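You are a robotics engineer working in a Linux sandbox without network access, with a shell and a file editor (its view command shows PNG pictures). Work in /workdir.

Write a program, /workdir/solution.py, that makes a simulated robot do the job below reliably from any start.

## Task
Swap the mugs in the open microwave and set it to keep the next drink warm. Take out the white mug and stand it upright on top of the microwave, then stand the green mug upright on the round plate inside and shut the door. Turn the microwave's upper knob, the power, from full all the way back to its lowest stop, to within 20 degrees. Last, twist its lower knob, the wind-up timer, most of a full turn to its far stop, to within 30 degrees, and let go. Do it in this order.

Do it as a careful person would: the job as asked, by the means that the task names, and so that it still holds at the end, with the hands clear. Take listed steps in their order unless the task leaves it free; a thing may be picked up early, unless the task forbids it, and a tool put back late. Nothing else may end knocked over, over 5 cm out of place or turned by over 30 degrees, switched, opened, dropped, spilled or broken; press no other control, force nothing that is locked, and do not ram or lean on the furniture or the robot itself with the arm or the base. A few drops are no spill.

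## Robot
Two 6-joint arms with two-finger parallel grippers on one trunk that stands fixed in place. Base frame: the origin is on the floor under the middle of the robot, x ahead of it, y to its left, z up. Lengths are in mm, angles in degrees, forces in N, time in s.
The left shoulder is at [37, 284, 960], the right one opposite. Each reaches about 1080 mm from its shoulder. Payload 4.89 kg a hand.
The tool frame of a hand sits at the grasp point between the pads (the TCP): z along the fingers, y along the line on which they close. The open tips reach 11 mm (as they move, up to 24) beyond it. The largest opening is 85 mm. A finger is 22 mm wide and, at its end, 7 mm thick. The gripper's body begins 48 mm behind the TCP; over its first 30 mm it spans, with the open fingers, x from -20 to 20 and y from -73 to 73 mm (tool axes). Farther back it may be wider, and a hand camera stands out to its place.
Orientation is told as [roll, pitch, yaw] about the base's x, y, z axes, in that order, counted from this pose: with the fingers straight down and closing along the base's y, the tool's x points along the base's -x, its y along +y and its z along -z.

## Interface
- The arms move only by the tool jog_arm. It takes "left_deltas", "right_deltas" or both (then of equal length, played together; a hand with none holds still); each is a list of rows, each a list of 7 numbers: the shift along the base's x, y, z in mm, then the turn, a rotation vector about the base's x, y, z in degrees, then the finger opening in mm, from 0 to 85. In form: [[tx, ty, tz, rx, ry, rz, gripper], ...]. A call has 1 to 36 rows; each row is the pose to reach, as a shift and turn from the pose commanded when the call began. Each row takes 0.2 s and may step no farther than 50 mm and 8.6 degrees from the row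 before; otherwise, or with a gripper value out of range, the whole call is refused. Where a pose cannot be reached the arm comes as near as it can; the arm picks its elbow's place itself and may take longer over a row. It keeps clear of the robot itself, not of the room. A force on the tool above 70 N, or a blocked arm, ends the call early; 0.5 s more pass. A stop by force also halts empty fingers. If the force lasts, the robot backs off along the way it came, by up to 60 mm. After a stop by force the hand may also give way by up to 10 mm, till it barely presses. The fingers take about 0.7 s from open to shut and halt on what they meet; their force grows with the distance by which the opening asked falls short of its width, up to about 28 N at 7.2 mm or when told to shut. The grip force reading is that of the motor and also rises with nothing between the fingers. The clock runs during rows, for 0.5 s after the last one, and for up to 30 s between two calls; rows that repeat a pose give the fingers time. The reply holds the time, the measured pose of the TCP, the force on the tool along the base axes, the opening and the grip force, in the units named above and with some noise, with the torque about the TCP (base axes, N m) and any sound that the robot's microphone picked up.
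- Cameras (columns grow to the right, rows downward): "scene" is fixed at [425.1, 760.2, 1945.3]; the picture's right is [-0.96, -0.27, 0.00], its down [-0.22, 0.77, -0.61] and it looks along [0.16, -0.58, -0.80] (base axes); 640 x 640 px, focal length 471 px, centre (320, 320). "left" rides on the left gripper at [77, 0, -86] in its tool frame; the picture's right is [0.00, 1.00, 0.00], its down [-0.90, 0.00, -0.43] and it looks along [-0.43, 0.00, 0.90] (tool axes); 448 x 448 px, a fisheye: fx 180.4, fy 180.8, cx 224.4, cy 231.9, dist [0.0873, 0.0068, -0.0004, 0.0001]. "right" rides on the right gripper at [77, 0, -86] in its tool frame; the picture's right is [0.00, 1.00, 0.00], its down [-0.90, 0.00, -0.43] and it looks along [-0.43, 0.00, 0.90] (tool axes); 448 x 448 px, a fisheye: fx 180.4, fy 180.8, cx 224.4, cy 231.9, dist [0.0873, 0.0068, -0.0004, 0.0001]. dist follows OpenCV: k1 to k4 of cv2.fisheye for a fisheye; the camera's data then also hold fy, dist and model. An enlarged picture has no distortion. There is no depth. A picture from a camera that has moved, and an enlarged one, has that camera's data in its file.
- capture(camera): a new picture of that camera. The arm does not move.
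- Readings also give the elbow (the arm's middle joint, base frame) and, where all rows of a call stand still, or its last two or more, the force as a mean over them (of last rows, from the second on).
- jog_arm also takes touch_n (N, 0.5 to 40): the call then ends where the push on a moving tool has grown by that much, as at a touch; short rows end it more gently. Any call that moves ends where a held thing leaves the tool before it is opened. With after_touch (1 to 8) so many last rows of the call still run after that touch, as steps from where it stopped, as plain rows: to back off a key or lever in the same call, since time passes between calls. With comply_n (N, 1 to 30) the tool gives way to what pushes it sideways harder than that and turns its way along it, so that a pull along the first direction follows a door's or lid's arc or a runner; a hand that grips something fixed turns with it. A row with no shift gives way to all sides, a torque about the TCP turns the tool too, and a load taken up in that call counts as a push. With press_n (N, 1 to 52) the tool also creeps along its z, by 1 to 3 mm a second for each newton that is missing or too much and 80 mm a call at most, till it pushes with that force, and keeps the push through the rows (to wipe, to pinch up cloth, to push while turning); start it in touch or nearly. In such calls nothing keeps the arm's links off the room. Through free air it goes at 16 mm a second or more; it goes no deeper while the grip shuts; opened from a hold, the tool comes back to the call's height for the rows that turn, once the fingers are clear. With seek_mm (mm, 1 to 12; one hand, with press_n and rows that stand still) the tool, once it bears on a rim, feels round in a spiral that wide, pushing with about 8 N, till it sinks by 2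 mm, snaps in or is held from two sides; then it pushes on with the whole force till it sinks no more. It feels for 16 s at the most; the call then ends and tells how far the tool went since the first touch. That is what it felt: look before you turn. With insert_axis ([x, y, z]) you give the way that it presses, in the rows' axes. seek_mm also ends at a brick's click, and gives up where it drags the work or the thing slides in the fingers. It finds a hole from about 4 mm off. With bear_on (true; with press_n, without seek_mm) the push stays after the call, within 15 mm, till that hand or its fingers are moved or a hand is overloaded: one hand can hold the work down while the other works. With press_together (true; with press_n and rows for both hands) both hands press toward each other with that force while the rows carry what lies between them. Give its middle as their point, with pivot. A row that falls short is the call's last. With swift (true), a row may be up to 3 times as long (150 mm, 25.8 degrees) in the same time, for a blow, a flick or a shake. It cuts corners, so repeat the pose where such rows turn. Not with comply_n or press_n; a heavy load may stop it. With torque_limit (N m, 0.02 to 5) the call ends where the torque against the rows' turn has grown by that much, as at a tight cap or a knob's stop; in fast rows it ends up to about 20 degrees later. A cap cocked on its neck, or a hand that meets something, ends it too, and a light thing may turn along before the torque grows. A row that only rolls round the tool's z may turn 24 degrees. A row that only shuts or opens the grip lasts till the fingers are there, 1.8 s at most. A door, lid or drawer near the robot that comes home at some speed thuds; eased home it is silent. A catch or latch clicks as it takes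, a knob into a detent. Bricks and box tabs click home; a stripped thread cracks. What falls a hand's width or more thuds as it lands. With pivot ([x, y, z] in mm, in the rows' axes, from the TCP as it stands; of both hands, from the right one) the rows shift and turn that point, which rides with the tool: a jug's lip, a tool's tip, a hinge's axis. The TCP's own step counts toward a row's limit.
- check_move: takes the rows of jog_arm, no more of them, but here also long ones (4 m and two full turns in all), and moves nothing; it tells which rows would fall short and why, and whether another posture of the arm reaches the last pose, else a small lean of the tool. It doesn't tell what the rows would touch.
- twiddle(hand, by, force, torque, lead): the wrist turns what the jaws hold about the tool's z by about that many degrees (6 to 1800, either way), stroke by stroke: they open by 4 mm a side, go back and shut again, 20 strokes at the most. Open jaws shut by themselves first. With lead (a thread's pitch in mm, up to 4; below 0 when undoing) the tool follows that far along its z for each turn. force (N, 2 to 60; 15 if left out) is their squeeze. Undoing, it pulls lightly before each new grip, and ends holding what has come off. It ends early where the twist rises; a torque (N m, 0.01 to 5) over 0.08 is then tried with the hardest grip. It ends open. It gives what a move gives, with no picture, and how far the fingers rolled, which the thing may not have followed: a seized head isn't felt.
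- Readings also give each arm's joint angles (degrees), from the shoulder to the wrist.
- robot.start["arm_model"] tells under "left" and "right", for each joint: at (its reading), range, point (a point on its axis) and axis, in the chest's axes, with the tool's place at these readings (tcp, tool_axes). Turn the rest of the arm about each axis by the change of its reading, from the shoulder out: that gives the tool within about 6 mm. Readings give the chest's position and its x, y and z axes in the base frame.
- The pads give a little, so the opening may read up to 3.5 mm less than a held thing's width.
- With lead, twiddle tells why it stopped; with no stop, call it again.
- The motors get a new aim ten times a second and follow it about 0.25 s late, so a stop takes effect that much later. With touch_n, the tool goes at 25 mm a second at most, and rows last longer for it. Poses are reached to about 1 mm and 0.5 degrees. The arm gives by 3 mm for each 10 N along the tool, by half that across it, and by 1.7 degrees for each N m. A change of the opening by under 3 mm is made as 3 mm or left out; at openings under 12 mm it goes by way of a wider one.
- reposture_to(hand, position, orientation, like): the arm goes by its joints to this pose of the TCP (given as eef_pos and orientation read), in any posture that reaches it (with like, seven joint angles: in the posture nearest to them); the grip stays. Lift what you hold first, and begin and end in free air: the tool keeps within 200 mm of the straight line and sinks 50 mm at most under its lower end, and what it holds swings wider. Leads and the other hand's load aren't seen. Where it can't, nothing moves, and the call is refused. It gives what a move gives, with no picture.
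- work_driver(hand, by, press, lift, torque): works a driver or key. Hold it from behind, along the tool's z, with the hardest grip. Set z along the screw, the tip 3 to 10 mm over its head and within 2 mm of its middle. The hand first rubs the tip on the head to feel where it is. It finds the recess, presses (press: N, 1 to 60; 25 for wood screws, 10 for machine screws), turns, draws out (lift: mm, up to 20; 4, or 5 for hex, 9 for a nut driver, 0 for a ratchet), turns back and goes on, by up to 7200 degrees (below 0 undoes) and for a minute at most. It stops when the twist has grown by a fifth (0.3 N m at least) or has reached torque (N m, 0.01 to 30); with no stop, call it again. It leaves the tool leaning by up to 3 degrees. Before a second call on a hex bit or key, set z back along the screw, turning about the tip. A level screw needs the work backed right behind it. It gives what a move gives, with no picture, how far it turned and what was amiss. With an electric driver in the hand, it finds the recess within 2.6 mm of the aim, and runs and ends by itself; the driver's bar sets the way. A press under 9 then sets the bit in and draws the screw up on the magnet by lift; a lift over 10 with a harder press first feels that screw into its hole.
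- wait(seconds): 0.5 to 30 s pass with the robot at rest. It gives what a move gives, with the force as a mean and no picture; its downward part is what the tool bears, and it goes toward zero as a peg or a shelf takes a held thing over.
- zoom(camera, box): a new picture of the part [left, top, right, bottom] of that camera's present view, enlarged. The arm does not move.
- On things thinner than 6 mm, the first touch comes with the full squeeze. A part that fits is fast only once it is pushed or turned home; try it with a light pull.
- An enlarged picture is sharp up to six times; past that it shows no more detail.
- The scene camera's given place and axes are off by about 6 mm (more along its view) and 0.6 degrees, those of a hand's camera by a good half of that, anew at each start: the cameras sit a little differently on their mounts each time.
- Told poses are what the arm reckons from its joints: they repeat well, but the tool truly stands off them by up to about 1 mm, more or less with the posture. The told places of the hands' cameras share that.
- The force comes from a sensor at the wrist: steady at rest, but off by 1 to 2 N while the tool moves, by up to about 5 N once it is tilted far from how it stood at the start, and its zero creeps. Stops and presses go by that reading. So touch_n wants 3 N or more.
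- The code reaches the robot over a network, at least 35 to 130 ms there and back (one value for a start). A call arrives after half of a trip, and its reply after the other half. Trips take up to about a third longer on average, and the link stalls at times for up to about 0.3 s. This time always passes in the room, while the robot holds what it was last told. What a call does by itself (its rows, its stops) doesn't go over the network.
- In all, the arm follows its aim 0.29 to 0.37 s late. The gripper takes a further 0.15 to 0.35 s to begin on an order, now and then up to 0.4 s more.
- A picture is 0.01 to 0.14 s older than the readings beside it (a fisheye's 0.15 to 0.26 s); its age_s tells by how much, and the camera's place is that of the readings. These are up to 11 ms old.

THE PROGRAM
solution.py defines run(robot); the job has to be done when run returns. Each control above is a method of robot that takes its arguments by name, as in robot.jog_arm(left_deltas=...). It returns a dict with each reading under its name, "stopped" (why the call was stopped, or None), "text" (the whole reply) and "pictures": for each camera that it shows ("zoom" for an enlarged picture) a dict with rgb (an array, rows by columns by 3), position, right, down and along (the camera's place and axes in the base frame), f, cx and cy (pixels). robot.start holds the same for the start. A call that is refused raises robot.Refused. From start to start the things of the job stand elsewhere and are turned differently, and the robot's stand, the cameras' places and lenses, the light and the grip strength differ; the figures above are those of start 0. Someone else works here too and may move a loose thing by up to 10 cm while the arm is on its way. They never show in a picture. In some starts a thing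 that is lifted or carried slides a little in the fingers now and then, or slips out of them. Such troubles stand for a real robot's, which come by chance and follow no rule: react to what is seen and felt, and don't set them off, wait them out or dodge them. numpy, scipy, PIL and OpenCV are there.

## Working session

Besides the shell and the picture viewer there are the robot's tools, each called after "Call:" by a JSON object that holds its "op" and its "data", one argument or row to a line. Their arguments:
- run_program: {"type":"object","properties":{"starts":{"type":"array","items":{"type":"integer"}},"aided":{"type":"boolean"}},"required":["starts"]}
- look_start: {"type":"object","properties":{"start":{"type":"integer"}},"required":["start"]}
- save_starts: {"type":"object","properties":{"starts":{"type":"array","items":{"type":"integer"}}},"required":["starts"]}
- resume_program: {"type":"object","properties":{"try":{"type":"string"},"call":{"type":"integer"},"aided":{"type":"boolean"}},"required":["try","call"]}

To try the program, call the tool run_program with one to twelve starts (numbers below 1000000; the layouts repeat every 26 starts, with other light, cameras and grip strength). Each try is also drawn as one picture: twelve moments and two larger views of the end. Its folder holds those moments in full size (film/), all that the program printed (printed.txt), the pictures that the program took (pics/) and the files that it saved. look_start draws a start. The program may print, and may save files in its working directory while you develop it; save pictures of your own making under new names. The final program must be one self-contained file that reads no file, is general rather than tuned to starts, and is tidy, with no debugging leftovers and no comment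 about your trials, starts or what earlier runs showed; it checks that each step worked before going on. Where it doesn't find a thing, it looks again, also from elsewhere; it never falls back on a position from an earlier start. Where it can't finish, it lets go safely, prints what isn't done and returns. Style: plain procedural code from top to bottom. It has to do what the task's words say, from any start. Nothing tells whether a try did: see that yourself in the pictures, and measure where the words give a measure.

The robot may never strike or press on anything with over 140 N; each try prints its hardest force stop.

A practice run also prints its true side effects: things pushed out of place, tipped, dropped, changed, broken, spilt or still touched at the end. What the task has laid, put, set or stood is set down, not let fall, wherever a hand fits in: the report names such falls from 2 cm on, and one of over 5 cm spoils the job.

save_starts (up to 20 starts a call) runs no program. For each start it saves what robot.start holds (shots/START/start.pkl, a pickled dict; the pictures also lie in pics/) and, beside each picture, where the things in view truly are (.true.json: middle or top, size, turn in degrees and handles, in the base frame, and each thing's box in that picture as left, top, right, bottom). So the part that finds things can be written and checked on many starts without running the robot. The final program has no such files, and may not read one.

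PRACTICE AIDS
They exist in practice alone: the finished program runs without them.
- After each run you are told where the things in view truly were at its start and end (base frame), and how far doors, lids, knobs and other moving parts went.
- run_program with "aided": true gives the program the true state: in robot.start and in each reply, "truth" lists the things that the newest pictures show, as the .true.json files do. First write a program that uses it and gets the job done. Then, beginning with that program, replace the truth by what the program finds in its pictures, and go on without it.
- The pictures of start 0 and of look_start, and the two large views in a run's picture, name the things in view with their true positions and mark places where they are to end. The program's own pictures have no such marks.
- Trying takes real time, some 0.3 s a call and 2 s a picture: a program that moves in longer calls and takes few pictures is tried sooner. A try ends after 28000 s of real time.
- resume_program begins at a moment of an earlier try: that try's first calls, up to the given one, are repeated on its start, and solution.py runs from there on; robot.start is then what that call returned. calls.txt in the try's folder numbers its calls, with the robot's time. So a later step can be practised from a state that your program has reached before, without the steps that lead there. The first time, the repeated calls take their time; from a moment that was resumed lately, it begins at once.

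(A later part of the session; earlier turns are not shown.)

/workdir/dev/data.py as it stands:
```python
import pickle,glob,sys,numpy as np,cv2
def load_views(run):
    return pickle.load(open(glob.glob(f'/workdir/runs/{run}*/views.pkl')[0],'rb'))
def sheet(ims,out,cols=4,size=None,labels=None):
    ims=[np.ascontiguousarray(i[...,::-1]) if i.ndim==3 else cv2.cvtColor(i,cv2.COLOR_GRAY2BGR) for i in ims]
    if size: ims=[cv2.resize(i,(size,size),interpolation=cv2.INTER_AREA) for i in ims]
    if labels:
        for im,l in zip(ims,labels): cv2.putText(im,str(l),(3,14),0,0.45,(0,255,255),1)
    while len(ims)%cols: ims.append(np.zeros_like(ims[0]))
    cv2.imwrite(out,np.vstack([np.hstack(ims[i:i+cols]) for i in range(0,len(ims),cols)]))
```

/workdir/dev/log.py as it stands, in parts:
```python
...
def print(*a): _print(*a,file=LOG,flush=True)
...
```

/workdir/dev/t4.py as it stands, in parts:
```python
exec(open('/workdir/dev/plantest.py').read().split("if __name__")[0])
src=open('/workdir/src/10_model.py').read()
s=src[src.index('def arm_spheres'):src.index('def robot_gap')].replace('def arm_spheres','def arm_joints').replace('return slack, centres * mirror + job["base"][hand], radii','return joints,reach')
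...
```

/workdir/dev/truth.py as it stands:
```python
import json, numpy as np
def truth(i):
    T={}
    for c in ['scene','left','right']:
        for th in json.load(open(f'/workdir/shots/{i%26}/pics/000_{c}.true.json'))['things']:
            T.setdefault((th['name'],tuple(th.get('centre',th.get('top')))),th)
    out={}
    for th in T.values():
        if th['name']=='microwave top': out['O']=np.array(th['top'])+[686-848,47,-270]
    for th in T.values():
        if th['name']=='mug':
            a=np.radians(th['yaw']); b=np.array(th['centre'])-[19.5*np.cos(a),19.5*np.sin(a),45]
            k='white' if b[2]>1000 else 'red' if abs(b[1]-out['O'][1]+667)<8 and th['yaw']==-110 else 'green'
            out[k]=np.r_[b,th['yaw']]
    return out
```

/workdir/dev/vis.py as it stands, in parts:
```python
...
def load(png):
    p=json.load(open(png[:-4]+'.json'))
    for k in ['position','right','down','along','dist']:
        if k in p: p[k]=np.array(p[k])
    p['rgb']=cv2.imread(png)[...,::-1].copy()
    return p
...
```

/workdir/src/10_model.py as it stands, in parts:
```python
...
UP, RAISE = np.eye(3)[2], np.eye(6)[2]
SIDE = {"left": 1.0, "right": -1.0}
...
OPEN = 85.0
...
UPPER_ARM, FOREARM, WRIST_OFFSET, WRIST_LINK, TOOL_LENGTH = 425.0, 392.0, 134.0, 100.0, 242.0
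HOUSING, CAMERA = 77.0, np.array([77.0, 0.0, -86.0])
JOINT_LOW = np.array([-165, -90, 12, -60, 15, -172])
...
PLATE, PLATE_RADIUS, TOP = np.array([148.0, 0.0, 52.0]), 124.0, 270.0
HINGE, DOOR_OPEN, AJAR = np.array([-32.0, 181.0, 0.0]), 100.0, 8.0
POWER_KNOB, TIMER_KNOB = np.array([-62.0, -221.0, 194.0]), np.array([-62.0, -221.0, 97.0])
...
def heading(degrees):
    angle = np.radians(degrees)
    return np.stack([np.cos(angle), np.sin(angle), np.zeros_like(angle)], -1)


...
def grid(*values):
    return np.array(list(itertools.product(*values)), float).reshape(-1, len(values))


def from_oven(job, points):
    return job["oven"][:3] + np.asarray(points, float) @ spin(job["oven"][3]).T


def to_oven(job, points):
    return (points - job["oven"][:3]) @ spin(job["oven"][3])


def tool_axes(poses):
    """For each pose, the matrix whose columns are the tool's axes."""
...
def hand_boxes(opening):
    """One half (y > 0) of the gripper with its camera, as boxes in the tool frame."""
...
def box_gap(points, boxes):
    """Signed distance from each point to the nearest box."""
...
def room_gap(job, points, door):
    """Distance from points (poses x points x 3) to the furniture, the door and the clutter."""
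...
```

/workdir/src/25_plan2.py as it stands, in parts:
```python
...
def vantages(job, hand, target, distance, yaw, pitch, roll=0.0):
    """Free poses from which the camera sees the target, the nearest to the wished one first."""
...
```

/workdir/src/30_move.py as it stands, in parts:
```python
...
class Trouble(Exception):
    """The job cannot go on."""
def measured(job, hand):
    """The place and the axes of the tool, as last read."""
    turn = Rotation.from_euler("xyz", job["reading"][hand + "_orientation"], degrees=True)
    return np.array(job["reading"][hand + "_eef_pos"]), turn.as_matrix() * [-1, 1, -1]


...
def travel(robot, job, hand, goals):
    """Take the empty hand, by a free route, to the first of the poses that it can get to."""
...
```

View /tmp/a.png

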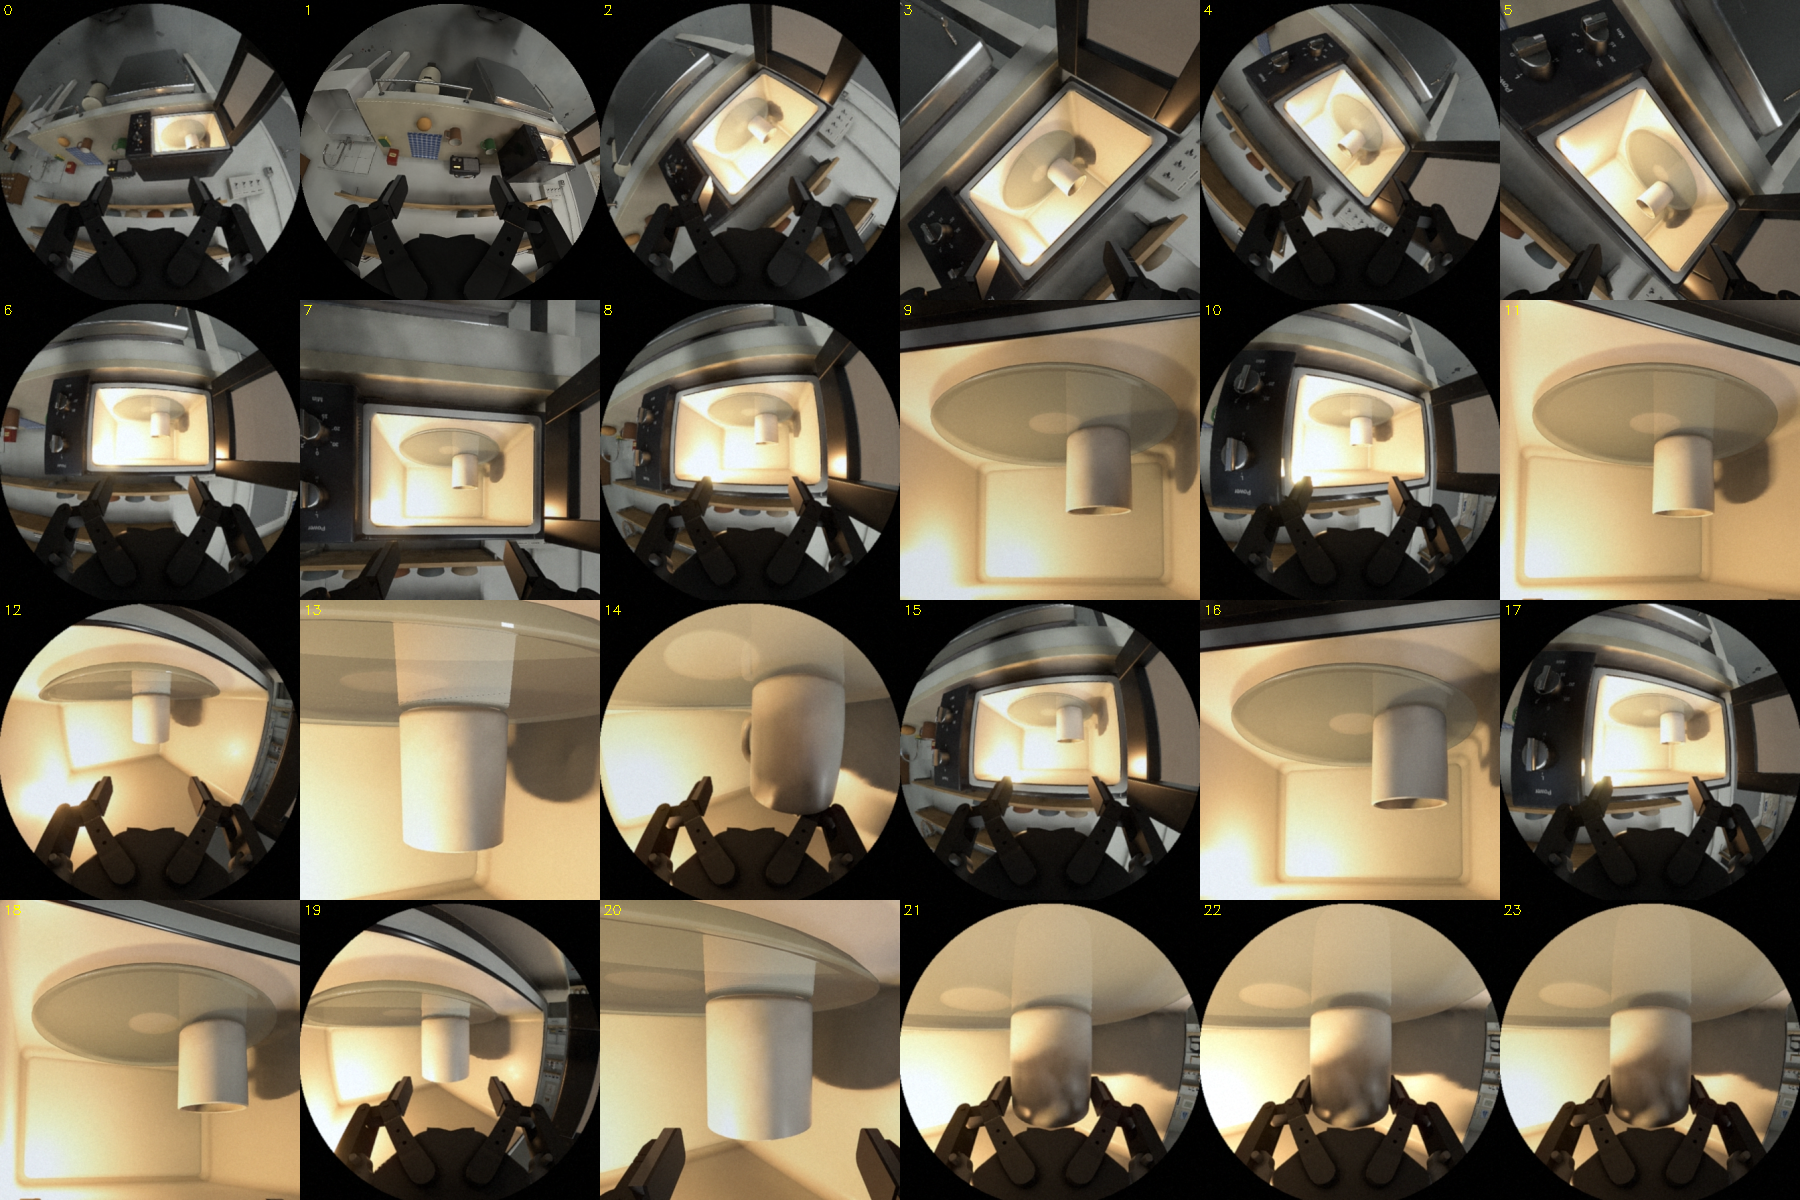

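```bash
cd /workdir && python - <<'EOF'
exec(open('/workdir/dev/data.py').read())
ims=[]
for r in ('021_start31','021_start36'):
    V=load_views(r)
    ims+=[cv2.resize(v['rgb'],None,fx=1.4,fy=1.4,interpolation=cv2.INTER_CUBIC) for v in V if 'oven_zoom' in v['tag']][:3]
sheet(ims,'/tmp/a.png',3)
EOF
```

```text
(no output)
```

View /tmp/a.png

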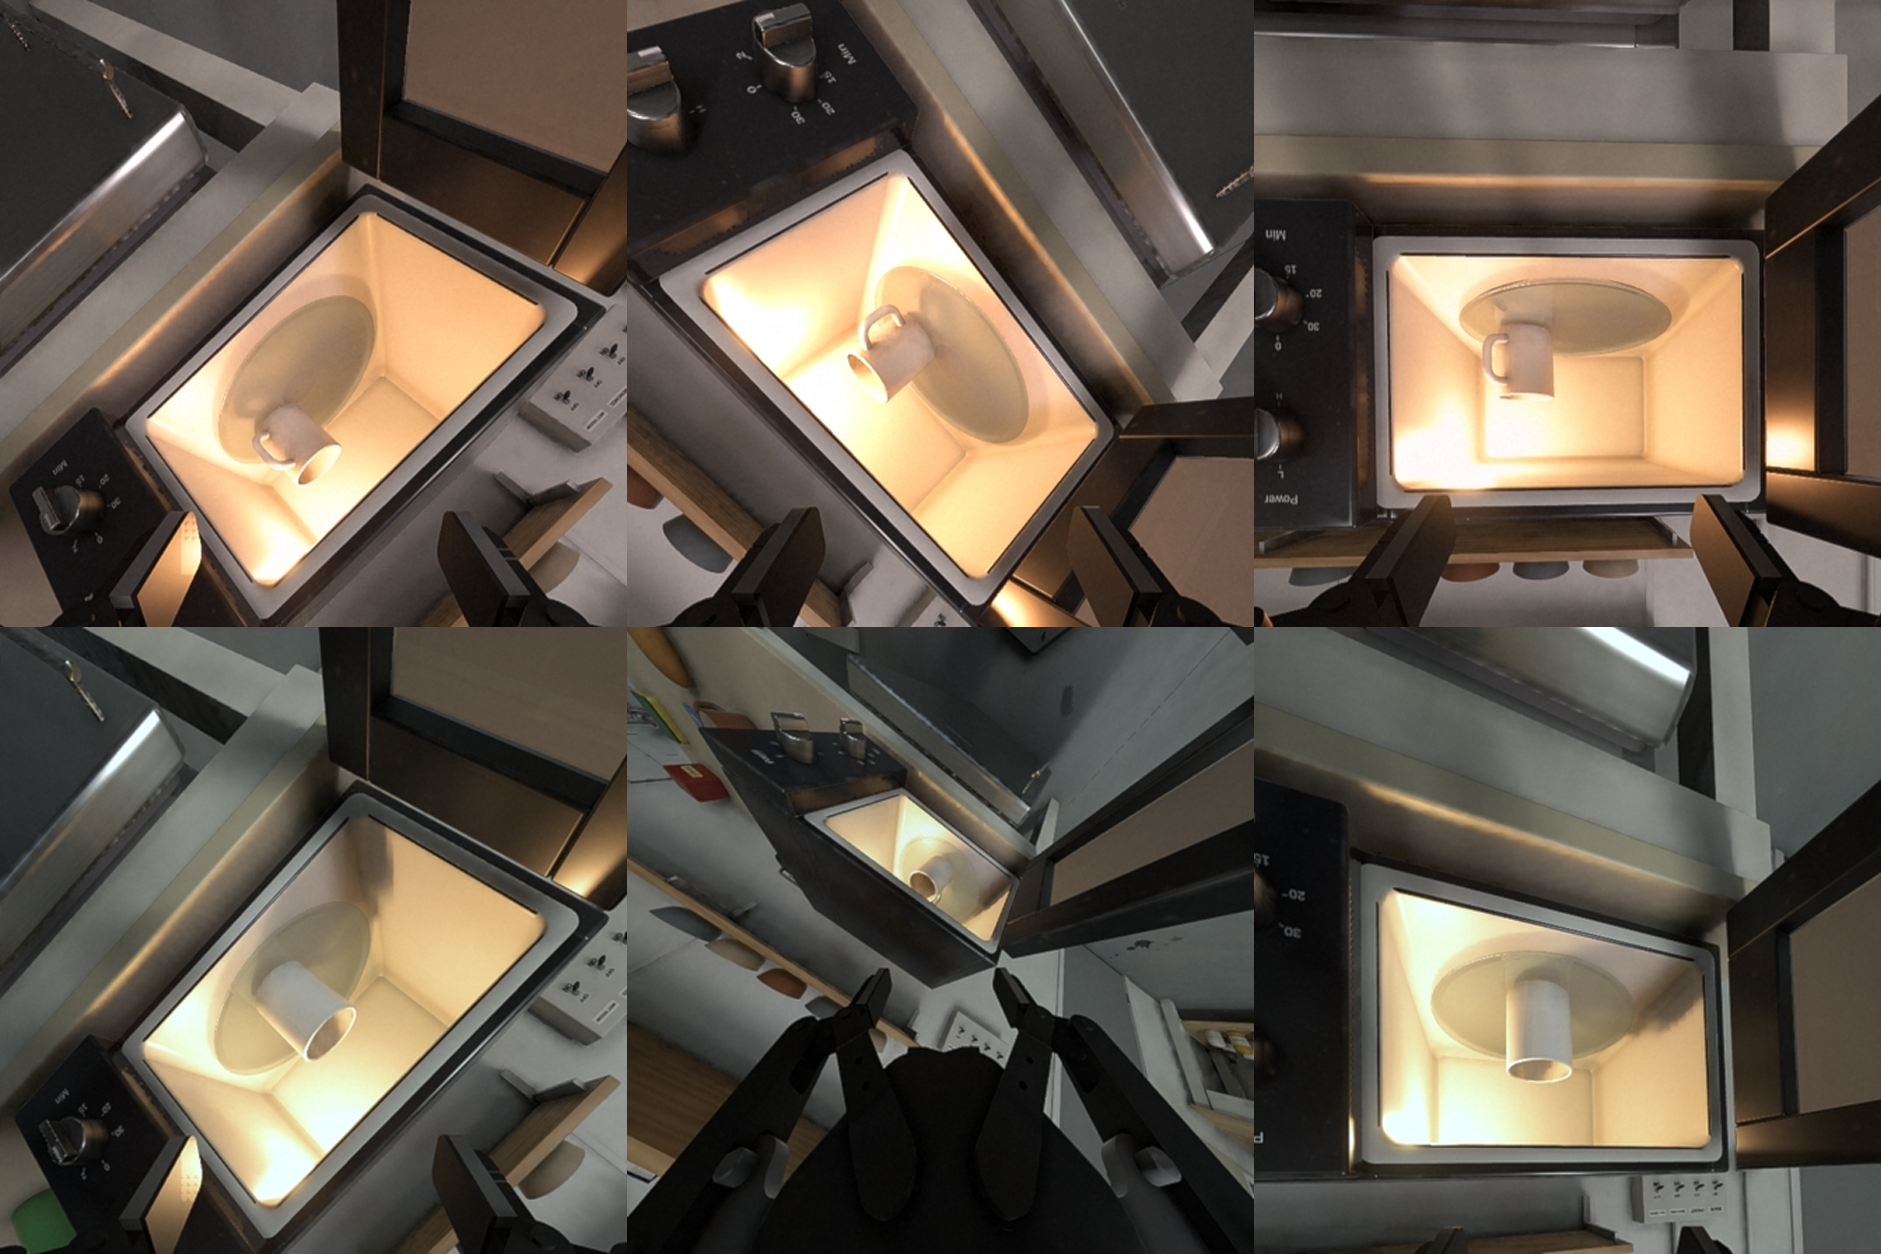

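```bash
cd /workdir && export OMP_NUM_THREADS=1 OPENBLAS_NUM_THREADS=1 && cat > src/40_see.py <<'EOF'
# ---------------------------------------------------------------- cameras

def camera_of(job, view):
    """The place and the axes of a view's camera, with the correction found for its mount."""
    mount = job["mounts"].get(view["hand"], np.zeros(6))
    turn = Rotation.from_rotvec(view["tool"] @ mount[3:], degrees=True).as_matrix()
    return view["position"] + view["tool"] @ mount[:3], turn @ np.c_[view["right"], view["down"], view["along"]]


def project(job, view, points):
    eye, axes = camera_of(job, view)
    x, y, z = np.moveaxis(np.float32(points - eye) @ np.float32(axes), -1, 0)
    if view.get("model") == "fisheye":
        radius = np.hypot(x, y) + 1e-6
        angle = np.minimum(np.arctan2(radius, z), 1.6)
        scale = angle * np.polyval(np.float32([*view["dist"][::-1], 1]), angle**2) / radius
    else:
        scale = 1 / np.maximum(z, 1.0)
    return np.stack([view["cx"] + view["f"] * x * scale, view["cy"] + view.get("fy", view["f"]) * y * scale], -1)


def sample(image, pixels):
    """The image's values at the pixels; zero outside it."""
    maps = np.resize(np.float32(pixels), (pixels.size // 512 + 1, 256, 2))
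    values = cv2.remap(image, maps, None, cv2.INTER_LINEAR)
    return values.reshape(-1, *image.shape[2:])[:pixels.size // 2].reshape(pixels.shape[:-1] + image.shape[2:])


def look(robot, job, hand):
    job["reading"] = robot.wait(seconds=0.5)
    return {**robot.capture(camera=hand)["pictures"][hand], "hand": hand, "tool": measured(job, hand)[1]}


def enlarge(robot, job, view, target, span):
    """A closer picture of what lies within span mm around the target, from where the view was taken."""
    half = np.clip(view["f"] * np.arctan2(span, np.linalg.norm(target - view["position"])), 38, 130)
    middle = np.clip(project(job, view, target), half + 1, len(view["rgb"]) - half - 1)
    box = [int(value) for value in np.r_[middle - half, middle + half]]
    return {**robot.zoom(camera=view["hand"], box=box)["pictures"]["zoom"], "hand": view["hand"], "tool": view["tool"]}


def look_from(robot, job, hand, target, *wish):
    poses = vantages(job, hand, target, *wish)
    if not len(poses):
        raise Trouble(f"the {hand} arm has no room to take a look")
    travel(robot, job, hand, poses)
    return look(robot, job, hand)
EOF
cat > src/42_oven.py <<'EOF'
# ---------------------------------------------------------------- seeing the oven

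def climb(score, best, steps, rounds):
    """The nearby maximum of a score, by ever finer steps."""
    for shrink in 0.7 ** np.arange(rounds):
        options = best + grid(*[(0, -shrink, shrink)] * len(best)) * steps
        best = options[score(options).argmax()]
    return best


def frame_points(half_width, low, high, count):
    """Points along the four sides of a rectangle on the oven's front, and the outward direction at each."""
    y, z = np.linspace(-half_width + 28, half_width - 28, count), np.linspace(low + 28, high - 28, count)
    points = [grid([FRONT], y, [low]), grid([FRONT], y, [high]), grid([FRONT], [-half_width], z), grid([FRONT], [half_width], z)]
    return np.concatenate(points), np.repeat([[0, 0, -1], [0, 0, 1], [0, -1, 0], [0, 1, 0]], count, axis=0)


def rough_oven(job, views):
    """The place where a rectangle of the opening's size is brightest against its surroundings; None if it is faint."""
    rim, outward = frame_points(*OPENING, 3)

    def contrast(ovens, margin):
        points = np.array([rim - margin * outward, rim + margin * outward])[:, None]
        points = ovens[:, None, :3] + UP * points[..., 2:] + sum(
            points[..., i:i + 1] * heading(ovens[:, 3:] + 90 * i) for i in (0, 1))
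        light = [sample(glow, project(job, view, points)).mean(2) for glow, view in zip(glows, views)]
        return np.mean([inside - outside for inside, outside in light], axis=0)

    glows = [cv2.GaussianBlur(np.float32(view["rgb"][..., 0] / 255) ** 2, (0, 0), 1.5) for view in views]
    ovens = grid(np.arange(350, 1000, 25), np.arange(-800, 801, 25), np.arange(780, 1150, 25), (-15, 0, 15))
    best = ovens[np.concatenate([contrast(part, 25) for part in np.array_split(ovens, 10)]).argmax()]
    for margin in (18, 10, 6):
        best = climb(lambda options: contrast(options, margin), best, np.array([1, 1, 1, 0.2]) * margin, 8)
    print("rough", contrast(best[None], 15)[0])
    return best if contrast(best[None], 15)[0] > 0.25 else None
EOF
python - <<'EOF'
s=open('/workdir/src/10_model.py').read()
s=s.replace('HINGE, DOOR_OPEN, AJAR =','FRONT, OPENING, SURROUND = -4.0, (154.0, 39.0, 238.0), (167.0, 21.0, 251.0)\nHINGE, DOOR_OPEN, AJAR =')
open('/workdir/src/10_model.py','w').write(s)
EOF
cat >> dev/data.py <<'EOF'
import time,os
sys.path.insert(0,'/workdir/dev')
from truth import truth
for f in sorted(glob.glob('/workdir/src/*.py')): exec(open(f).read())
np.set_printoptions(precision=2,suppress=True,linewidth=200)
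RUNS=[os.path.basename(os.path.dirname(p)) for p in sorted(glob.glob('/workdir/runs/*/views.pkl'))]
def get(run):
    V=pickle.load(open(f'/workdir/runs/{run}/views.pkl','rb'))
    for v in V:
        v['tool']=tool_axes(v['pose'])
        for k in ('position','right','down','along'): v[k]=np.array(v[k],float)
    T=truth(int(run.split('start')[1]))
    job={'mounts':{},'oven':np.r_[T['O'],0.],'door':100.,'mugs':{},'clutter':np.zeros((0,2,3))}
    return V,T,job
EOF
cat > dev/p1.py <<'EOF'
exec(open('/workdir/dev/data.py').read())
for run in RUNS:
    V,T,job=get(run); t=time.time()
    o=rough_oven(job,V[:2]); print(run,None if o is None else o-job['oven'],f'{time.time()-t:.1f}s')
EOF
python dev/p1.py | paste - -
```

```text
rough 0.6170795	013_start0 [ 0.28  1.52  7.66 -2.69] 0.4s
rough 0.6140697	016_start0 [-0.77  1.83  7.9  -2.45] 0.3s
rough 0.2785007	016_start10 [-6.04  3.06 18.51 -3.11] 0.2s
rough 0.55740523	016_start3 [ 6.57  2.73  3.43 -3.04] 0.3s
rough 0.5710492	016_start5 [ 1.21 -1.17  8.29  0.24] 0.2s
rough 0.5589351	018_start1 [-25.09 -12.02  31.34  -2.42] 0.3s
rough 0.41799837	018_start10 [-12.01   9.63  23.35  -3.3 ] 0.2s
rough 0.49321854	018_start11 [-4.95 -2.46 14.47  0.3 ] 0.3s
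rough 0.64051425	018_start14 [-2.98  3.53 12.67 -2.78] 0.2s
rough 0.6513094	018_start2 [-3.57 -2.42 13.01 -2.86] 0.2s
rough 0.4174314	018_start4 [-22.12  -6.55  27.95   1.64] 0.2s
rough 0.47941998	018_start5 [-0.3  -0.33 14.1  -1.18] 0.3s
rough 0.64719486	018_start7 [-15.06  -7.27  17.94  -3.5 ] 0.3s
rough 0.6090095	019_start0 [-0.04  2.15  6.6  -2.7 ] 0.3s
rough 0.49364784	019_start11 [-5.29 -2.29 15.74 -0.06] 0.3s
rough 0.60542965	020_start0 [-1.65  1.93  7.41 -2.21] 0.3s
rough 0.51963395	021_start27 [-15.78  -9.33  26.91  -3.91] 0.3s
rough 0.5609334	021_start31 [-4.49 -0.73 14.45 -1.15] 0.3s
rough 0.3676979	021_start36 [ 3.85  6.6  14.63 -3.32] 0.3s
rough 0.4999945	021_start37 [ -1.73 -11.35  14.37  -0.27] 0.3s
```

```bash
cd /workdir && export OMP_NUM_THREADS=1 OPENBLAS_NUM_THREADS=1 && sed -i '/print("rough"/d' src/42_oven.py && cat >> src/42_oven.py <<'EOF'


def in_sight(job, view, points):
    """Whether points are in the picture, and hidden neither by the oven nor by the fingers."""
    eye = camera_of(job, view)[0]
    way = (points - eye) / np.linalg.norm(points - eye, axis=1, keepdims=True)
    near_eye = CAMERA + (way @ view["tool"])[:, None] * np.arange(40, 150, 5)[:, None]
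    near_eye[..., 1] = np.abs(near_eye[..., 1])
    near_point = points[:, None] - way[:, None] * np.geomspace(14, 0.9 * np.linalg.norm(points - eye, axis=1), 50, axis=1)[..., None]
    pixels = project(job, view, points)
    return ((box_gap(near_eye, hand_boxes(OPEN)).min(1) > 4) & (np.abs(pixels - 224).max(1) < 216)
            & (room_gap({**job, "clutter": []}, near_point, job["door"]).min(1) > 2.5))


def frame_steps(job, view, outline, window):
    """Where the picture darkens most across an outline, within window mm: model points, pixels and their normals."""
    points, outward = frame_points(*outline, 12)
    offsets = np.linspace(-window, window, 41)[:, None, None]
    along = np.cross(outward, [1, 0, 0])[:, None, None] * np.arange(-6, 7, 2)[:, None]
    strips = project(job, view, from_oven(job, points[:, None, None] + outward[:, None, None] * offsets + along))
    profiles = sample(cv2.GaussianBlur(np.float32(view["rgb"]).mean(2), (0, 0), 0.8), strips).mean(2)
    drops = -np.gradient(profiles, axis=1)
    peak = drops.argmax(1)
    weights = np.maximum(drops - 0.6 * drops.max(1, keepdims=True), 0) + 1e-9
    pixels = (weights[..., None] * strips[:, :, 3]).sum(1) / weights.sum(1, keepdims=True)
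    normals = (strips[:, 20, -1] - strips[:, 20, 0]) @ [[0, 1], [-1, 0]]
    normals *= np.sign((normals * (strips[:, -1, 3] - strips[:, 0, 3])).sum(1, keepdims=True))
    good = in_sight(job, view, from_oven(job, points)) & (peak % 40 > 0) & (profiles[:, :20].max(1) > 1.5 * profiles[:, 20:].min(1) + 10)
    return points[good], pixels[good], (normals / np.linalg.norm(normals, axis=1, keepdims=True))[good]


def fit_oven(job, windows):
    """Fit the oven's place and the cameras' mounts to the edges of the opening. Returns the share of them that agree."""
    def misses(values):
        job["oven"], job["mounts"] = values[:4], dict(zip(SIDE, values[5:].reshape(2, 6)))
        off = [((pixels - project(job, view, from_oven(job, points))) * normals).sum(1) - values[4]
               for view, (points, pixels, normals) in found]
        return np.concatenate([(values[5:].reshape(2, 6) / MOUNT_SPREAD).ravel(), values[4:5] / 0.5, *off])

    values = np.r_[job["oven"], 0.0, np.ravel([job["mounts"].get(hand, np.zeros(6)) for hand in SIDE])]
    for window in windows:
        found = [(view, frame_steps(job, view, OPENING, window)) for view in job["oven views"]]
        values = least_squares(misses, values, loss="cauchy", f_scale=max(window / 5, 1.0), diff_step=None, jac=lambda v: np.column_stack([(misses(v + 0.05 * e) - misses(v - 0.05 * e)) / 0.1 for e in np.eye(len(v))])).x
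        off = misses(values)[13:]
    job['dbg']=(found,values)
    return (np.abs(off) < 1.5).sum() / (48 * len(job["oven views"]))
EOF
sed -i 's/^HOUSING, CAMERA = 77.0, np.array(\[77.0, 0.0, -86.0\])/&\nMOUNT_SPREAD = np.array([2.5, 2.5, 2.5, 0.25, 0.25, 0.25])/' src/10_model.py
cat > dev/p2.py <<'EOF'
exec(open('/workdir/dev/data.py').read())
for run in RUNS:
    V,T,job=get(run); t=time.time(); O=job['oven'].copy()
    job['oven views']=[v for v in V if 'oven_zoom' in v['tag']]
    if not job['oven views']: continue
    job['oven']=O+[4,-3,4,1]
    q=fit_oven(job,(14,8,5,4))
    found,values=job['dbg']
    res=[]
    for view,(points,pixels,normals) in found:
        off=((pixels - project(job, view, from_oven(job, points))) * normals).sum(1) - values[4]
        side=np.where(points[:,2]==OPENING[1],0,np.where(points[:,2]==OPENING[2],1,np.where(points[:,1]<0,2,3)))
        res.append(' '.join(f'{np.median(off[side==k]):4.1f}' if (side==k).any() else '  - ' for k in range(4)))
    print(run,len(found),f'q{q:.2f}',job['oven']-O,f'b{values[4]:.2f}',[m for m in job['mounts'].values() if abs(m).max()>1e-3],f'{time.time()-t:.1f}s'); print('      ',' | '.join(res))
EOF
python dev/p2.py
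```

```text
013_start0 6 q0.96 [ 5.45  0.36  1.59 -0.28] b1.25 [array([-3.63, -0.46, -0.12, -0.23,  0.11,  0.13]), array([ 1.46,  1.38,  5.49, -0.24, -0.3 , -0.09])] 0.5s
        0.2 -0.2  0.5 -0.5 |  0.4 -0.5 -0.2  0.1 |  0.5  0.1  0.0  0.0 | -0.1  0.2 -0.6  0.4 | -0.5  0.2  0.3 -0.2 |  0.0  0.2 -0.1 -0.2
016_start0 6 q0.95 [ 6.7   0.62  1.14 -0.3 ] b1.02 [array([-4.25, -0.56,  1.67, -0.24,  0.17,  0.07]), array([ 1.47,  1.28,  7.3 , -0.27, -0.42, -0.08])] 0.5s
        0.2 -0.1  0.6 -0.4 |  0.7 -0.6 -0.2  0.3 |  0.6  0.1 -0.0 -0.1 |  0.0  0.1 -0.5  0.6 | -0.6  0.1  0.6 -0.2 | -0.3  0.4 -0.3 -0.2
016_start3 6 q0.95 [ 5.37  0.8   2.8  -0.39] b1.38 [array([  0.19,  -0.57, -10.76,  -0.1 ,   0.07,  -0.14]), array([ 1.91,  2.12, -2.82, -0.08, -0.04, -0.02])] 0.5s
       -0.2 -0.0  0.4 -0.3 |  0.4 -0.5  0.1 -0.0 |  0.1  0.2  0.1  0.1 |  0.2  0.0 -0.4  0.1 | -0.6  0.2 -0.0  0.0 |  0.1  0.2 -0.2  0.0
018_start1 6 q0.92 [ 5.28  0.94  2.51 -0.42] b1.23 [array([-0.04,  0.26,  2.53, -0.09,  0.17,  0.22]), array([ 0.61, -1.44,  1.31, -0.02, -0.41,  0.32])] 0.5s
       -0.2 -0.2  0.3 -0.4 |  0.4 -0.3  0.1  0.0 |  0.2  0.2 -0.1  0.1 |  0.1  0.1 -0.3  0.2 |  0.0  0.4 -0.0 -0.1 |  0.1 -0.0 -0.3 -0.2
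018_start10 3 q0.68 [-5.79 -6.62 10.23 -0.62] b1.02 [array([ -2.32,   1.68, -12.77,  -0.11,  -0.8 ,  -0.13])] 0.3s
        0.1  0.1 -0.2 -0.0 |   -    -   0.1   -  |  0.0  0.1 -0.0 -0.1
018_start11 3 q0.99 [ 8.7   0.28  1.07 -0.16] b1.31 [array([-0.05, -0.38, -5.43,  0.33, -0.13,  0.3 ])] 0.3s
       -0.0 -0.2 -0.1 -0.0 |  0.1  0.0  0.0 -0.1 |  0.1  0.2  0.0 -0.0
018_start14 6 q0.89 [ 8.37 -0.46  1.46 -0.2 ] b1.37 [array([-0.6 ,  2.24,  0.29,  0.3 ,  0.03,  0.21]), array([-2.87, -2.94,  5.42, -0.02, -0.03, -0.33])] 0.6s
        0.3 -0.2 -0.1  0.0 | -0.0  0.2 -0.2  0.4 |  0.2  0.1 -0.1  0.0 | -0.1 -0.1  0.0 -0.2 |  0.0 -0.1  0.5 -0.2 | -0.0  0.4 -0.4 -0.1
018_start2 6 q0.94 [ 7.72  0.76  2.54 -0.47] b1.15 [array([-1.09,  6.43, -1.23,  0.11,  0.08,  0.43]), array([ 1.81, -1.98,  1.69, -0.15, -0.01, -0.03])] 0.6s
        0.7 -0.3  0.0  0.1 | -0.4  0.2 -0.1  0.1 |  0.2  0.2 -0.4  0.2 | -0.1  0.0  0.2 -0.4 |  0.2 -0.3  0.4 -0.3 |  0.0  0.2 -0.4  0.1
018_start4 3 q0.87 [ 5.64  0.01  1.71 -0.06] b1.69 [array([-2.82,  0.49,  2.79, -0.1 , -0.19,  0.07])] 0.3s
       -0.0 -0.1 -0.0 -0.0 | -0.3 -0.0  0.0 -0.2 |  0.3  0.1 -0.0  0.1
018_start5 3 q0.94 [5.75 2.11 2.57 0.07] b1.68 [array([ 0.68,  2.88,  1.72, -0.11, -0.02,  0.66])] 0.3s
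       -0.0  0.0  0.0  0.1 | -0.1 -0.1 -0.0  0.0 |  0.1  0.0  0.0 -0.2
018_start7 3 q0.92 [ 5.68  1.98  1.86 -0.27] b1.25 [array([ 1.87,  0.15, -2.21, -0.22, -0.03,  0.04])] 0.3s
        0.1 -0.0 -0.0  0.0 |  0.1 -0.1 -0.1  0.0 |  0.1  0.2 -0.0 -0.2
019_start0 6 q0.91 [ 6.08  0.7   1.42 -0.62] b1.12 [array([-4.51,  0.31,  0.71, -0.09,  0.19,  0.18]), array([ 1.98,  2.07,  6.48, -0.13, -0.46,  0.05])] 0.5s
        0.3 -0.3  0.8 -0.2 |  0.6 -0.7 -0.1  0.4 |  0.4  0.1  0.1 -0.1 | -0.0  0.2 -0.5  0.4 | -0.9  0.2  0.6 -0.2 | -0.1  0.2 -0.3 -0.2
019_start11 3 q0.99 [ 8.86  0.12  1.31 -0.22] b1.42 [array([-0.23, -0.44, -5.66,  0.34, -0.13,  0.31])] 0.3s
       -0.1 -0.2 -0.1 -0.0 |  0.1  0.0  0.1  0.0 |  0.1  0.2 -0.1 -0.1
020_start0 6 q0.94 [ 6.29  0.56  1.42 -0.43] b1.29 [array([-4.62, -0.16,  0.46, -0.17,  0.25,  0.14]), array([ 1.08,  1.24,  5.91, -0.27, -0.33, -0.02])] 0.5s
        0.3 -0.3  0.7 -0.5 |  0.5 -0.5 -0.2  0.2 |  0.5  0.1  0.0  0.1 | -0.1  0.2 -0.5  0.6 | -0.7  0.1  0.4 -0.2 | -0.2  0.3 -0.1 -0.4
021_start27 6 q0.92 [ 7.73  2.35  1.93 -0.17] b1.61 [array([ 5.21,  0.3 , -6.56,  0.13,  0.18,  0.03]), array([-2.2 ,  1.1 ,  3.08, -0.07, -0.1 ,  0.01])] 0.6s
        0.1 -0.3 -0.0  0.3 | -0.4  0.0 -0.0  0.2 | -0.1  0.2 -0.1  0.0 | -0.2  0.0  0.1 -0.2 |  0.5 -0.1  0.2  0.0 |  0.1 -0.0  0.0 -0.2
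021_start31 3 q0.97 [ 6.93  2.84  3.02 -0.13] b1.17 [array([-4.37, -0.2 ,  6.01, -0.11,  0.12,  0.08])] 0.3s
        0.0 -0.1 -0.0 -0.1 | -0.0  0.0  0.1  0.0 |  0.1  0.1 -0.1  0.1
021_start36 6 q0.80 [ 8.98  3.5   0.5  -0.21] b0.15 [array([ 0.36, -0.13,  6.75, -0.2 , -0.04,  0.18]), array([ 2.37,  0.77,  0.45, -0.54, -0.27, -0.11])] 0.5s
        0.6 -0.1  0.4 -0.5 |   -  -0.0 -0.3 -0.6 |  0.7  0.1 -0.4  0.6 | -0.1  0.2 -0.3  0.1 | -0.1  0.1   -  -0.6 |  0.1  0.4 -0.1 -0.1
021_start37 3 q0.96 [ 6.8  -0.8   3.54 -0.24] b1.42 [array([ 0.04,  2.72, -1.93, -0.07, -0.06, -0.14])] 0.3s
        0.0 -0.0 -0.1  0.1 |  0.1 -0.0 -0.1  0.0 |  0.0  0.1  0.0 -0.2
```

```bash
cd /workdir && export OMP_NUM_THREADS=1 OPENBLAS_NUM_THREADS=1 && cat > dev/p3.py <<'EOF'
exec(open('/workdir/dev/data.py').read())
D=[]
for run in RUNS:
    if run[:3] in ('013','016','020') and 'start3' not in run or run=='018_start10': continue
    V,T,job=get(run); O=job['oven'].copy()
    job['oven views']=[v for v in V if 'oven_zoom' in v['tag'] and v['f']>200]
    if not job['oven views']: continue
    fit_oven(job,(10,6,4,4)); found,values=job['dbg']
    for v,_ in found: v['rgb']=None
    D.append((run,O,found))
def side_of(points): return np.where(points[:,2]==OPENING[1],0,np.where(points[:,2]==OPENING[2],1,np.where(points[:,1]<0,2,3)))
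def res(p,split=False):
    g=p[:9]; out=[]; rows=[]
    for i,(run,O,found) in enumerate(D):
        q=p[9+i*15:9+(i+1)*15]
        job={'oven':O+np.r_[q[12:15],0],'mounts':dict(zip(SIDE,q[:12].reshape(2,6)))}
        out+=[(q[:12].reshape(2,6)/MOUNT_SPREAD).ravel(),q[12:15]/0.5]
        for view,(points,pixels,normals) in found:
            s=side_of(points); P=points.copy(); P[:,0]=g[s]
            P[s<2,2]=g[4+s[s<2]]; P[s>=2,1]=g[4+s[s>=2]]
            off=((pixels-project(job,view,from_oven(job,P)))*normals).sum(1)-g[8]
            out.append(off); rows.append((run,view['hand'],to_oven(job,view['position']),[np.median(off[s==k]) if (s==k).any() else np.nan for k in range(4)]))
    return (rows,p) if split else np.concatenate(out)
p=np.r_[2,2,2,2,39,238,-154,154,1,np.zeros(15*len(D))]
for it in range(5):
    r=res(p); J=np.column_stack([(res(p+0.05*e)-r)/0.05 for e in np.eye(len(p))]); w=1/np.sqrt(1+(r/1.5)**2)
    p=p-np.linalg.lstsq(J*w[:,None],r*w,rcond=None)[0]
C=np.linalg.inv(J.T@J); print(p[:9],np.sqrt(np.diag(C))[:9])
for row in res(p,True)[0]: print(row[0],row[1],np.round(row[2]),np.array(row[3]))
print(p[9:].reshape(-1,15))
EOF
python dev/p3.py
```

```text
[   0.84    1.42   -0.48    1.42   39.05  242.01 -154.39  156.1    -0.5 ] [0.51 0.36 0.55 0.82 0.43 0.38 0.42 0.61 0.31]
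016_start3 left [-259.  -43.  263.] [-0.13 -0.14  0.31 -0.24]
016_start3 left [-254.  -10.  284.] [ 0.53 -0.54  0.18 -0.04]
016_start3 left [-288.  -26.  192.] [-0.18  0.22  0.17  0.14]
016_start3 right [-263.  -40.  279.] [ 0.32 -0.06 -0.49  0.27]
016_start3 right [-243.  -36.  289.] [-0.46  0.19 -0.07  0.08]
016_start3 right [-283.  -29.  211.] [-0.14  0.16 -0.07  0.03]
018_start1 left [-268.  -47.  287.] [ 0.01 -0.32  0.36 -0.26]
018_start1 left [-272.  -10.  285.] [ 0.54 -0.29  0.08  0.09]
018_start1 left [-297.  -31.  214.] [-0.13  0.11 -0.06  0.12]
018_start1 right [-263.  -41.  280.] [ 0.26  0.07 -0.2   0.24]
018_start1 right [-281. -159.  250.] [-0.12  0.04  0.2  -0.04]
018_start1 right [-283.  -70.  220.] [-0.27  0.1  -0.22 -0.01]
018_start11 right [-269.  -41.  273.] [-0.23 -0.02  0.04 -0.12]
018_start11 right [-272.   -6.  272.] [ 0.05  0.12 -0.09 -0.08]
018_start11 right [-298.  -27.  201.] [ 0.21 -0.24  0.14  0.07]
018_start14 left [-261.  -27.  279.] [ 0.32 -0.13  0.   -0.01]
018_start14 left [-255.    7.  300.] [-0.02  0.3  -0.27  0.28]
018_start14 left [-288.  -11.  207.] [ 0.27 -0.19 -0.02  0.05]
018_start14 right [-264.  -41.  280.] [-0.27  0.02  0.13 -0.27]
018_start14 right [-242.  -38.  289.] [ 0.02 -0.04  0.49 -0.13]
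018_start14 right [-284.  -30.  211.] [-0.02  0.08 -0.27 -0.02]
018_start2 left [-265.  -51.  276.] [  nan -0.39  0.11  0.15]
018_start2 left [-271.   10.  302.] [-0.39  0.34 -0.08  0.16]
018_start2 left [-294.  -36.  205.] [ 0.11 -0.05 -0.29  0.22]
018_start2 right [-262.  -42.  278.] [-0.16  0.05  0.27 -0.37]
018_start2 right [-242.  -37.  289.] [ 0.17 -0.13  0.46 -0.27]
018_start2 right [-284.  -30.  211.] [-0.11  0.08 -0.32  0.13]
018_start4 left [-258.  -39.  285.] [ 0.11 -0.04  0.13 -0.01]
018_start4 left [-213.   25.  298.] [ 0.14 -0.09 -0.12 -0.3 ]
018_start4 left [-283.  -43.  198.] [0.05 0.08 0.08 0.17]
018_start5 right [-260.  -35.  280.] [0.15 0.07 0.14 0.22]
018_start5 right [-263.    0.  278.] [ 0.08 -0.03 -0.1  -0.  ]
018_start5 right [-281.  -12.  201.] [-0.11  0.01  0.01 -0.2 ]
018_start7 left [-257.  -55.  274.] [ 0.21 -0.08  0.03  0.15]
018_start7 left [-261.  -17.  273.] [ 0.16 -0.16 -0.06  0.1 ]
018_start7 left [-286.  -40.  202.] [-0.21  0.07  0.1  -0.14]
019_start0 left [-259.  -41.  267.] [ 0.37 -0.34  0.96 -0.38]
019_start0 left [-277.  -34.  283.] [ 0.81 -0.74 -0.19  0.43]
019_start0 left [-287.  -26.  196.] [ 0.15 -0.01  0.23  0.03]
019_start0 right [-263.  -41.  279.] [-0.1   0.22 -0.5   0.44]
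019_start0 right [-243.  -36.  290.] [-0.81  0.23  0.36 -0.19]
019_start0 right [-284.  -30.  212.] [-0.23  0.05 -0.21 -0.11]
019_start11 right [-264.  -48.  276.] [-0.28 -0.02  0.02 -0.1 ]
019_start11 right [-267.  -12.  275.] [ 0.07  0.14 -0.02 -0.02]
019_start11 right [-293.  -32.  203.] [ 0.25 -0.19 -0.03 -0.03]
021_start27 left [-261.  -51.  288.] [-5.27  0.02 -1.87   nan]
021_start27 left [-263.  -13.  288.] [-2.04  0.12  0.41   nan]
021_start27 left [-288.  -34.  217.] [  nan  1.59   nan -0.23]
021_start27 right [-261.  -41.  278.] [ 0.22 -0.3   0.43 -0.34]
021_start27 right [-278. -159.  248.] [ 0.16  0.1  -0.22   nan]
021_start27 right [-281.  -71.  218.] [ 0.31 -0.2  -0.09  0.35]
021_start31 right [-255.  -54.  287.] [-0.06 -0.05  0.1   0.11]
021_start31 right [-270.    2.  275.] [-0.21  0.04  0.1  -0.02]
021_start31 right [-289.   -8.  196.] [-0.06 -0.17 -0.07  0.15]
021_start36 left [-264.  -36.  277.] [ 0.34 -0.45  0.6  -0.53]
021_start36 left [-264.  -87.  275.] [ 0.26 -0.15 -0.38  0.89]
021_start36 right [-208. -108.  347.] [-0.2   0.36 -0.64  0.33]
021_start36 right [-183. -214.  173.] [-0.46 -0.14   nan -0.05]
021_start36 right [-230. -188.  114.] [-0.09  0.01  0.22 -0.25]
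021_start37 right [-269.  -27.  277.] [-0.03  0.07 -0.05  0.09]
021_start37 right [-271.    9.  277.] [ 0.13  0.03 -0.02 -0.07]
021_start37 right [-298.  -10.  205.] [-0.09  0.04  0.09 -0.14]
[[ 0.56 -0.86 -9.69 -0.14  0.06 -0.26  2.32  2.05 -1.75 -0.07 -0.03 -0.11 -0.38  0.15  0.19]
 [-0.01  0.36  2.96 -0.05  0.22  0.16  0.38 -1.45  1.48 -0.   -0.32  0.26 -0.48  0.05  0.18]
 [ 0.   -0.   -0.    0.    0.    0.    0.49 -0.69 -7.09  0.27 -0.07  0.23  0.38 -0.23 -0.35]
 [ 0.08  2.11 -0.68  0.27  0.05  0.15 -2.43 -2.89  4.47 -0.02  0.03 -0.4   0.9  -0.86 -0.24]
 [-0.37  6.23 -1.93  0.1   0.08  0.35  2.28 -1.96  0.87 -0.13  0.03 -0.13  0.96 -0.15  0.51]
 [-2.19  0.48  4.08 -0.11 -0.24  0.05 -0.   -0.    0.    0.   -0.   -0.   -0.46 -0.12 -0.66]
 [-0.    0.   -0.   -0.    0.   -0.    1.29  3.12  3.18 -0.08 -0.07  0.69 -0.23  2.07  0.08]
 [ 1.87  0.5  -2.15 -0.15  0.03  0.02  0.    0.   -0.   -0.   -0.   -0.   -0.34  1.23 -0.35]
 [-4.39  0.09 -0.11 -0.12  0.25  0.05  0.97  1.78  5.66 -0.17 -0.2  -0.1  -0.24 -0.3  -0.59]
 [-0.   -0.    0.   -0.    0.   -0.    0.44 -0.88 -7.    0.26 -0.09  0.22  0.54 -0.43 -0.16]
 [ 4.28 -6.   -0.55 -1.02 -0.89 -0.78 -2.46  0.9   0.5  -0.01 -0.09 -0.01 -0.98  0.41  1.96]
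 [ 0.   -0.    0.   -0.    0.   -0.   -3.44 -0.07  5.34 -0.08  0.09  0.07  0.12  2.31  0.88]
 [-0.23  0.39  1.71 -0.    0.03  0.28  2.92  3.8  -4.48 -0.03 -0.31 -0.09  1.6   1.08 -0.12]
 [ 0.   -0.    0.    0.   -0.    0.    0.73  2.37 -1.57 -0.13 -0.08 -0.22  0.16 -1.18  1.31]]
```

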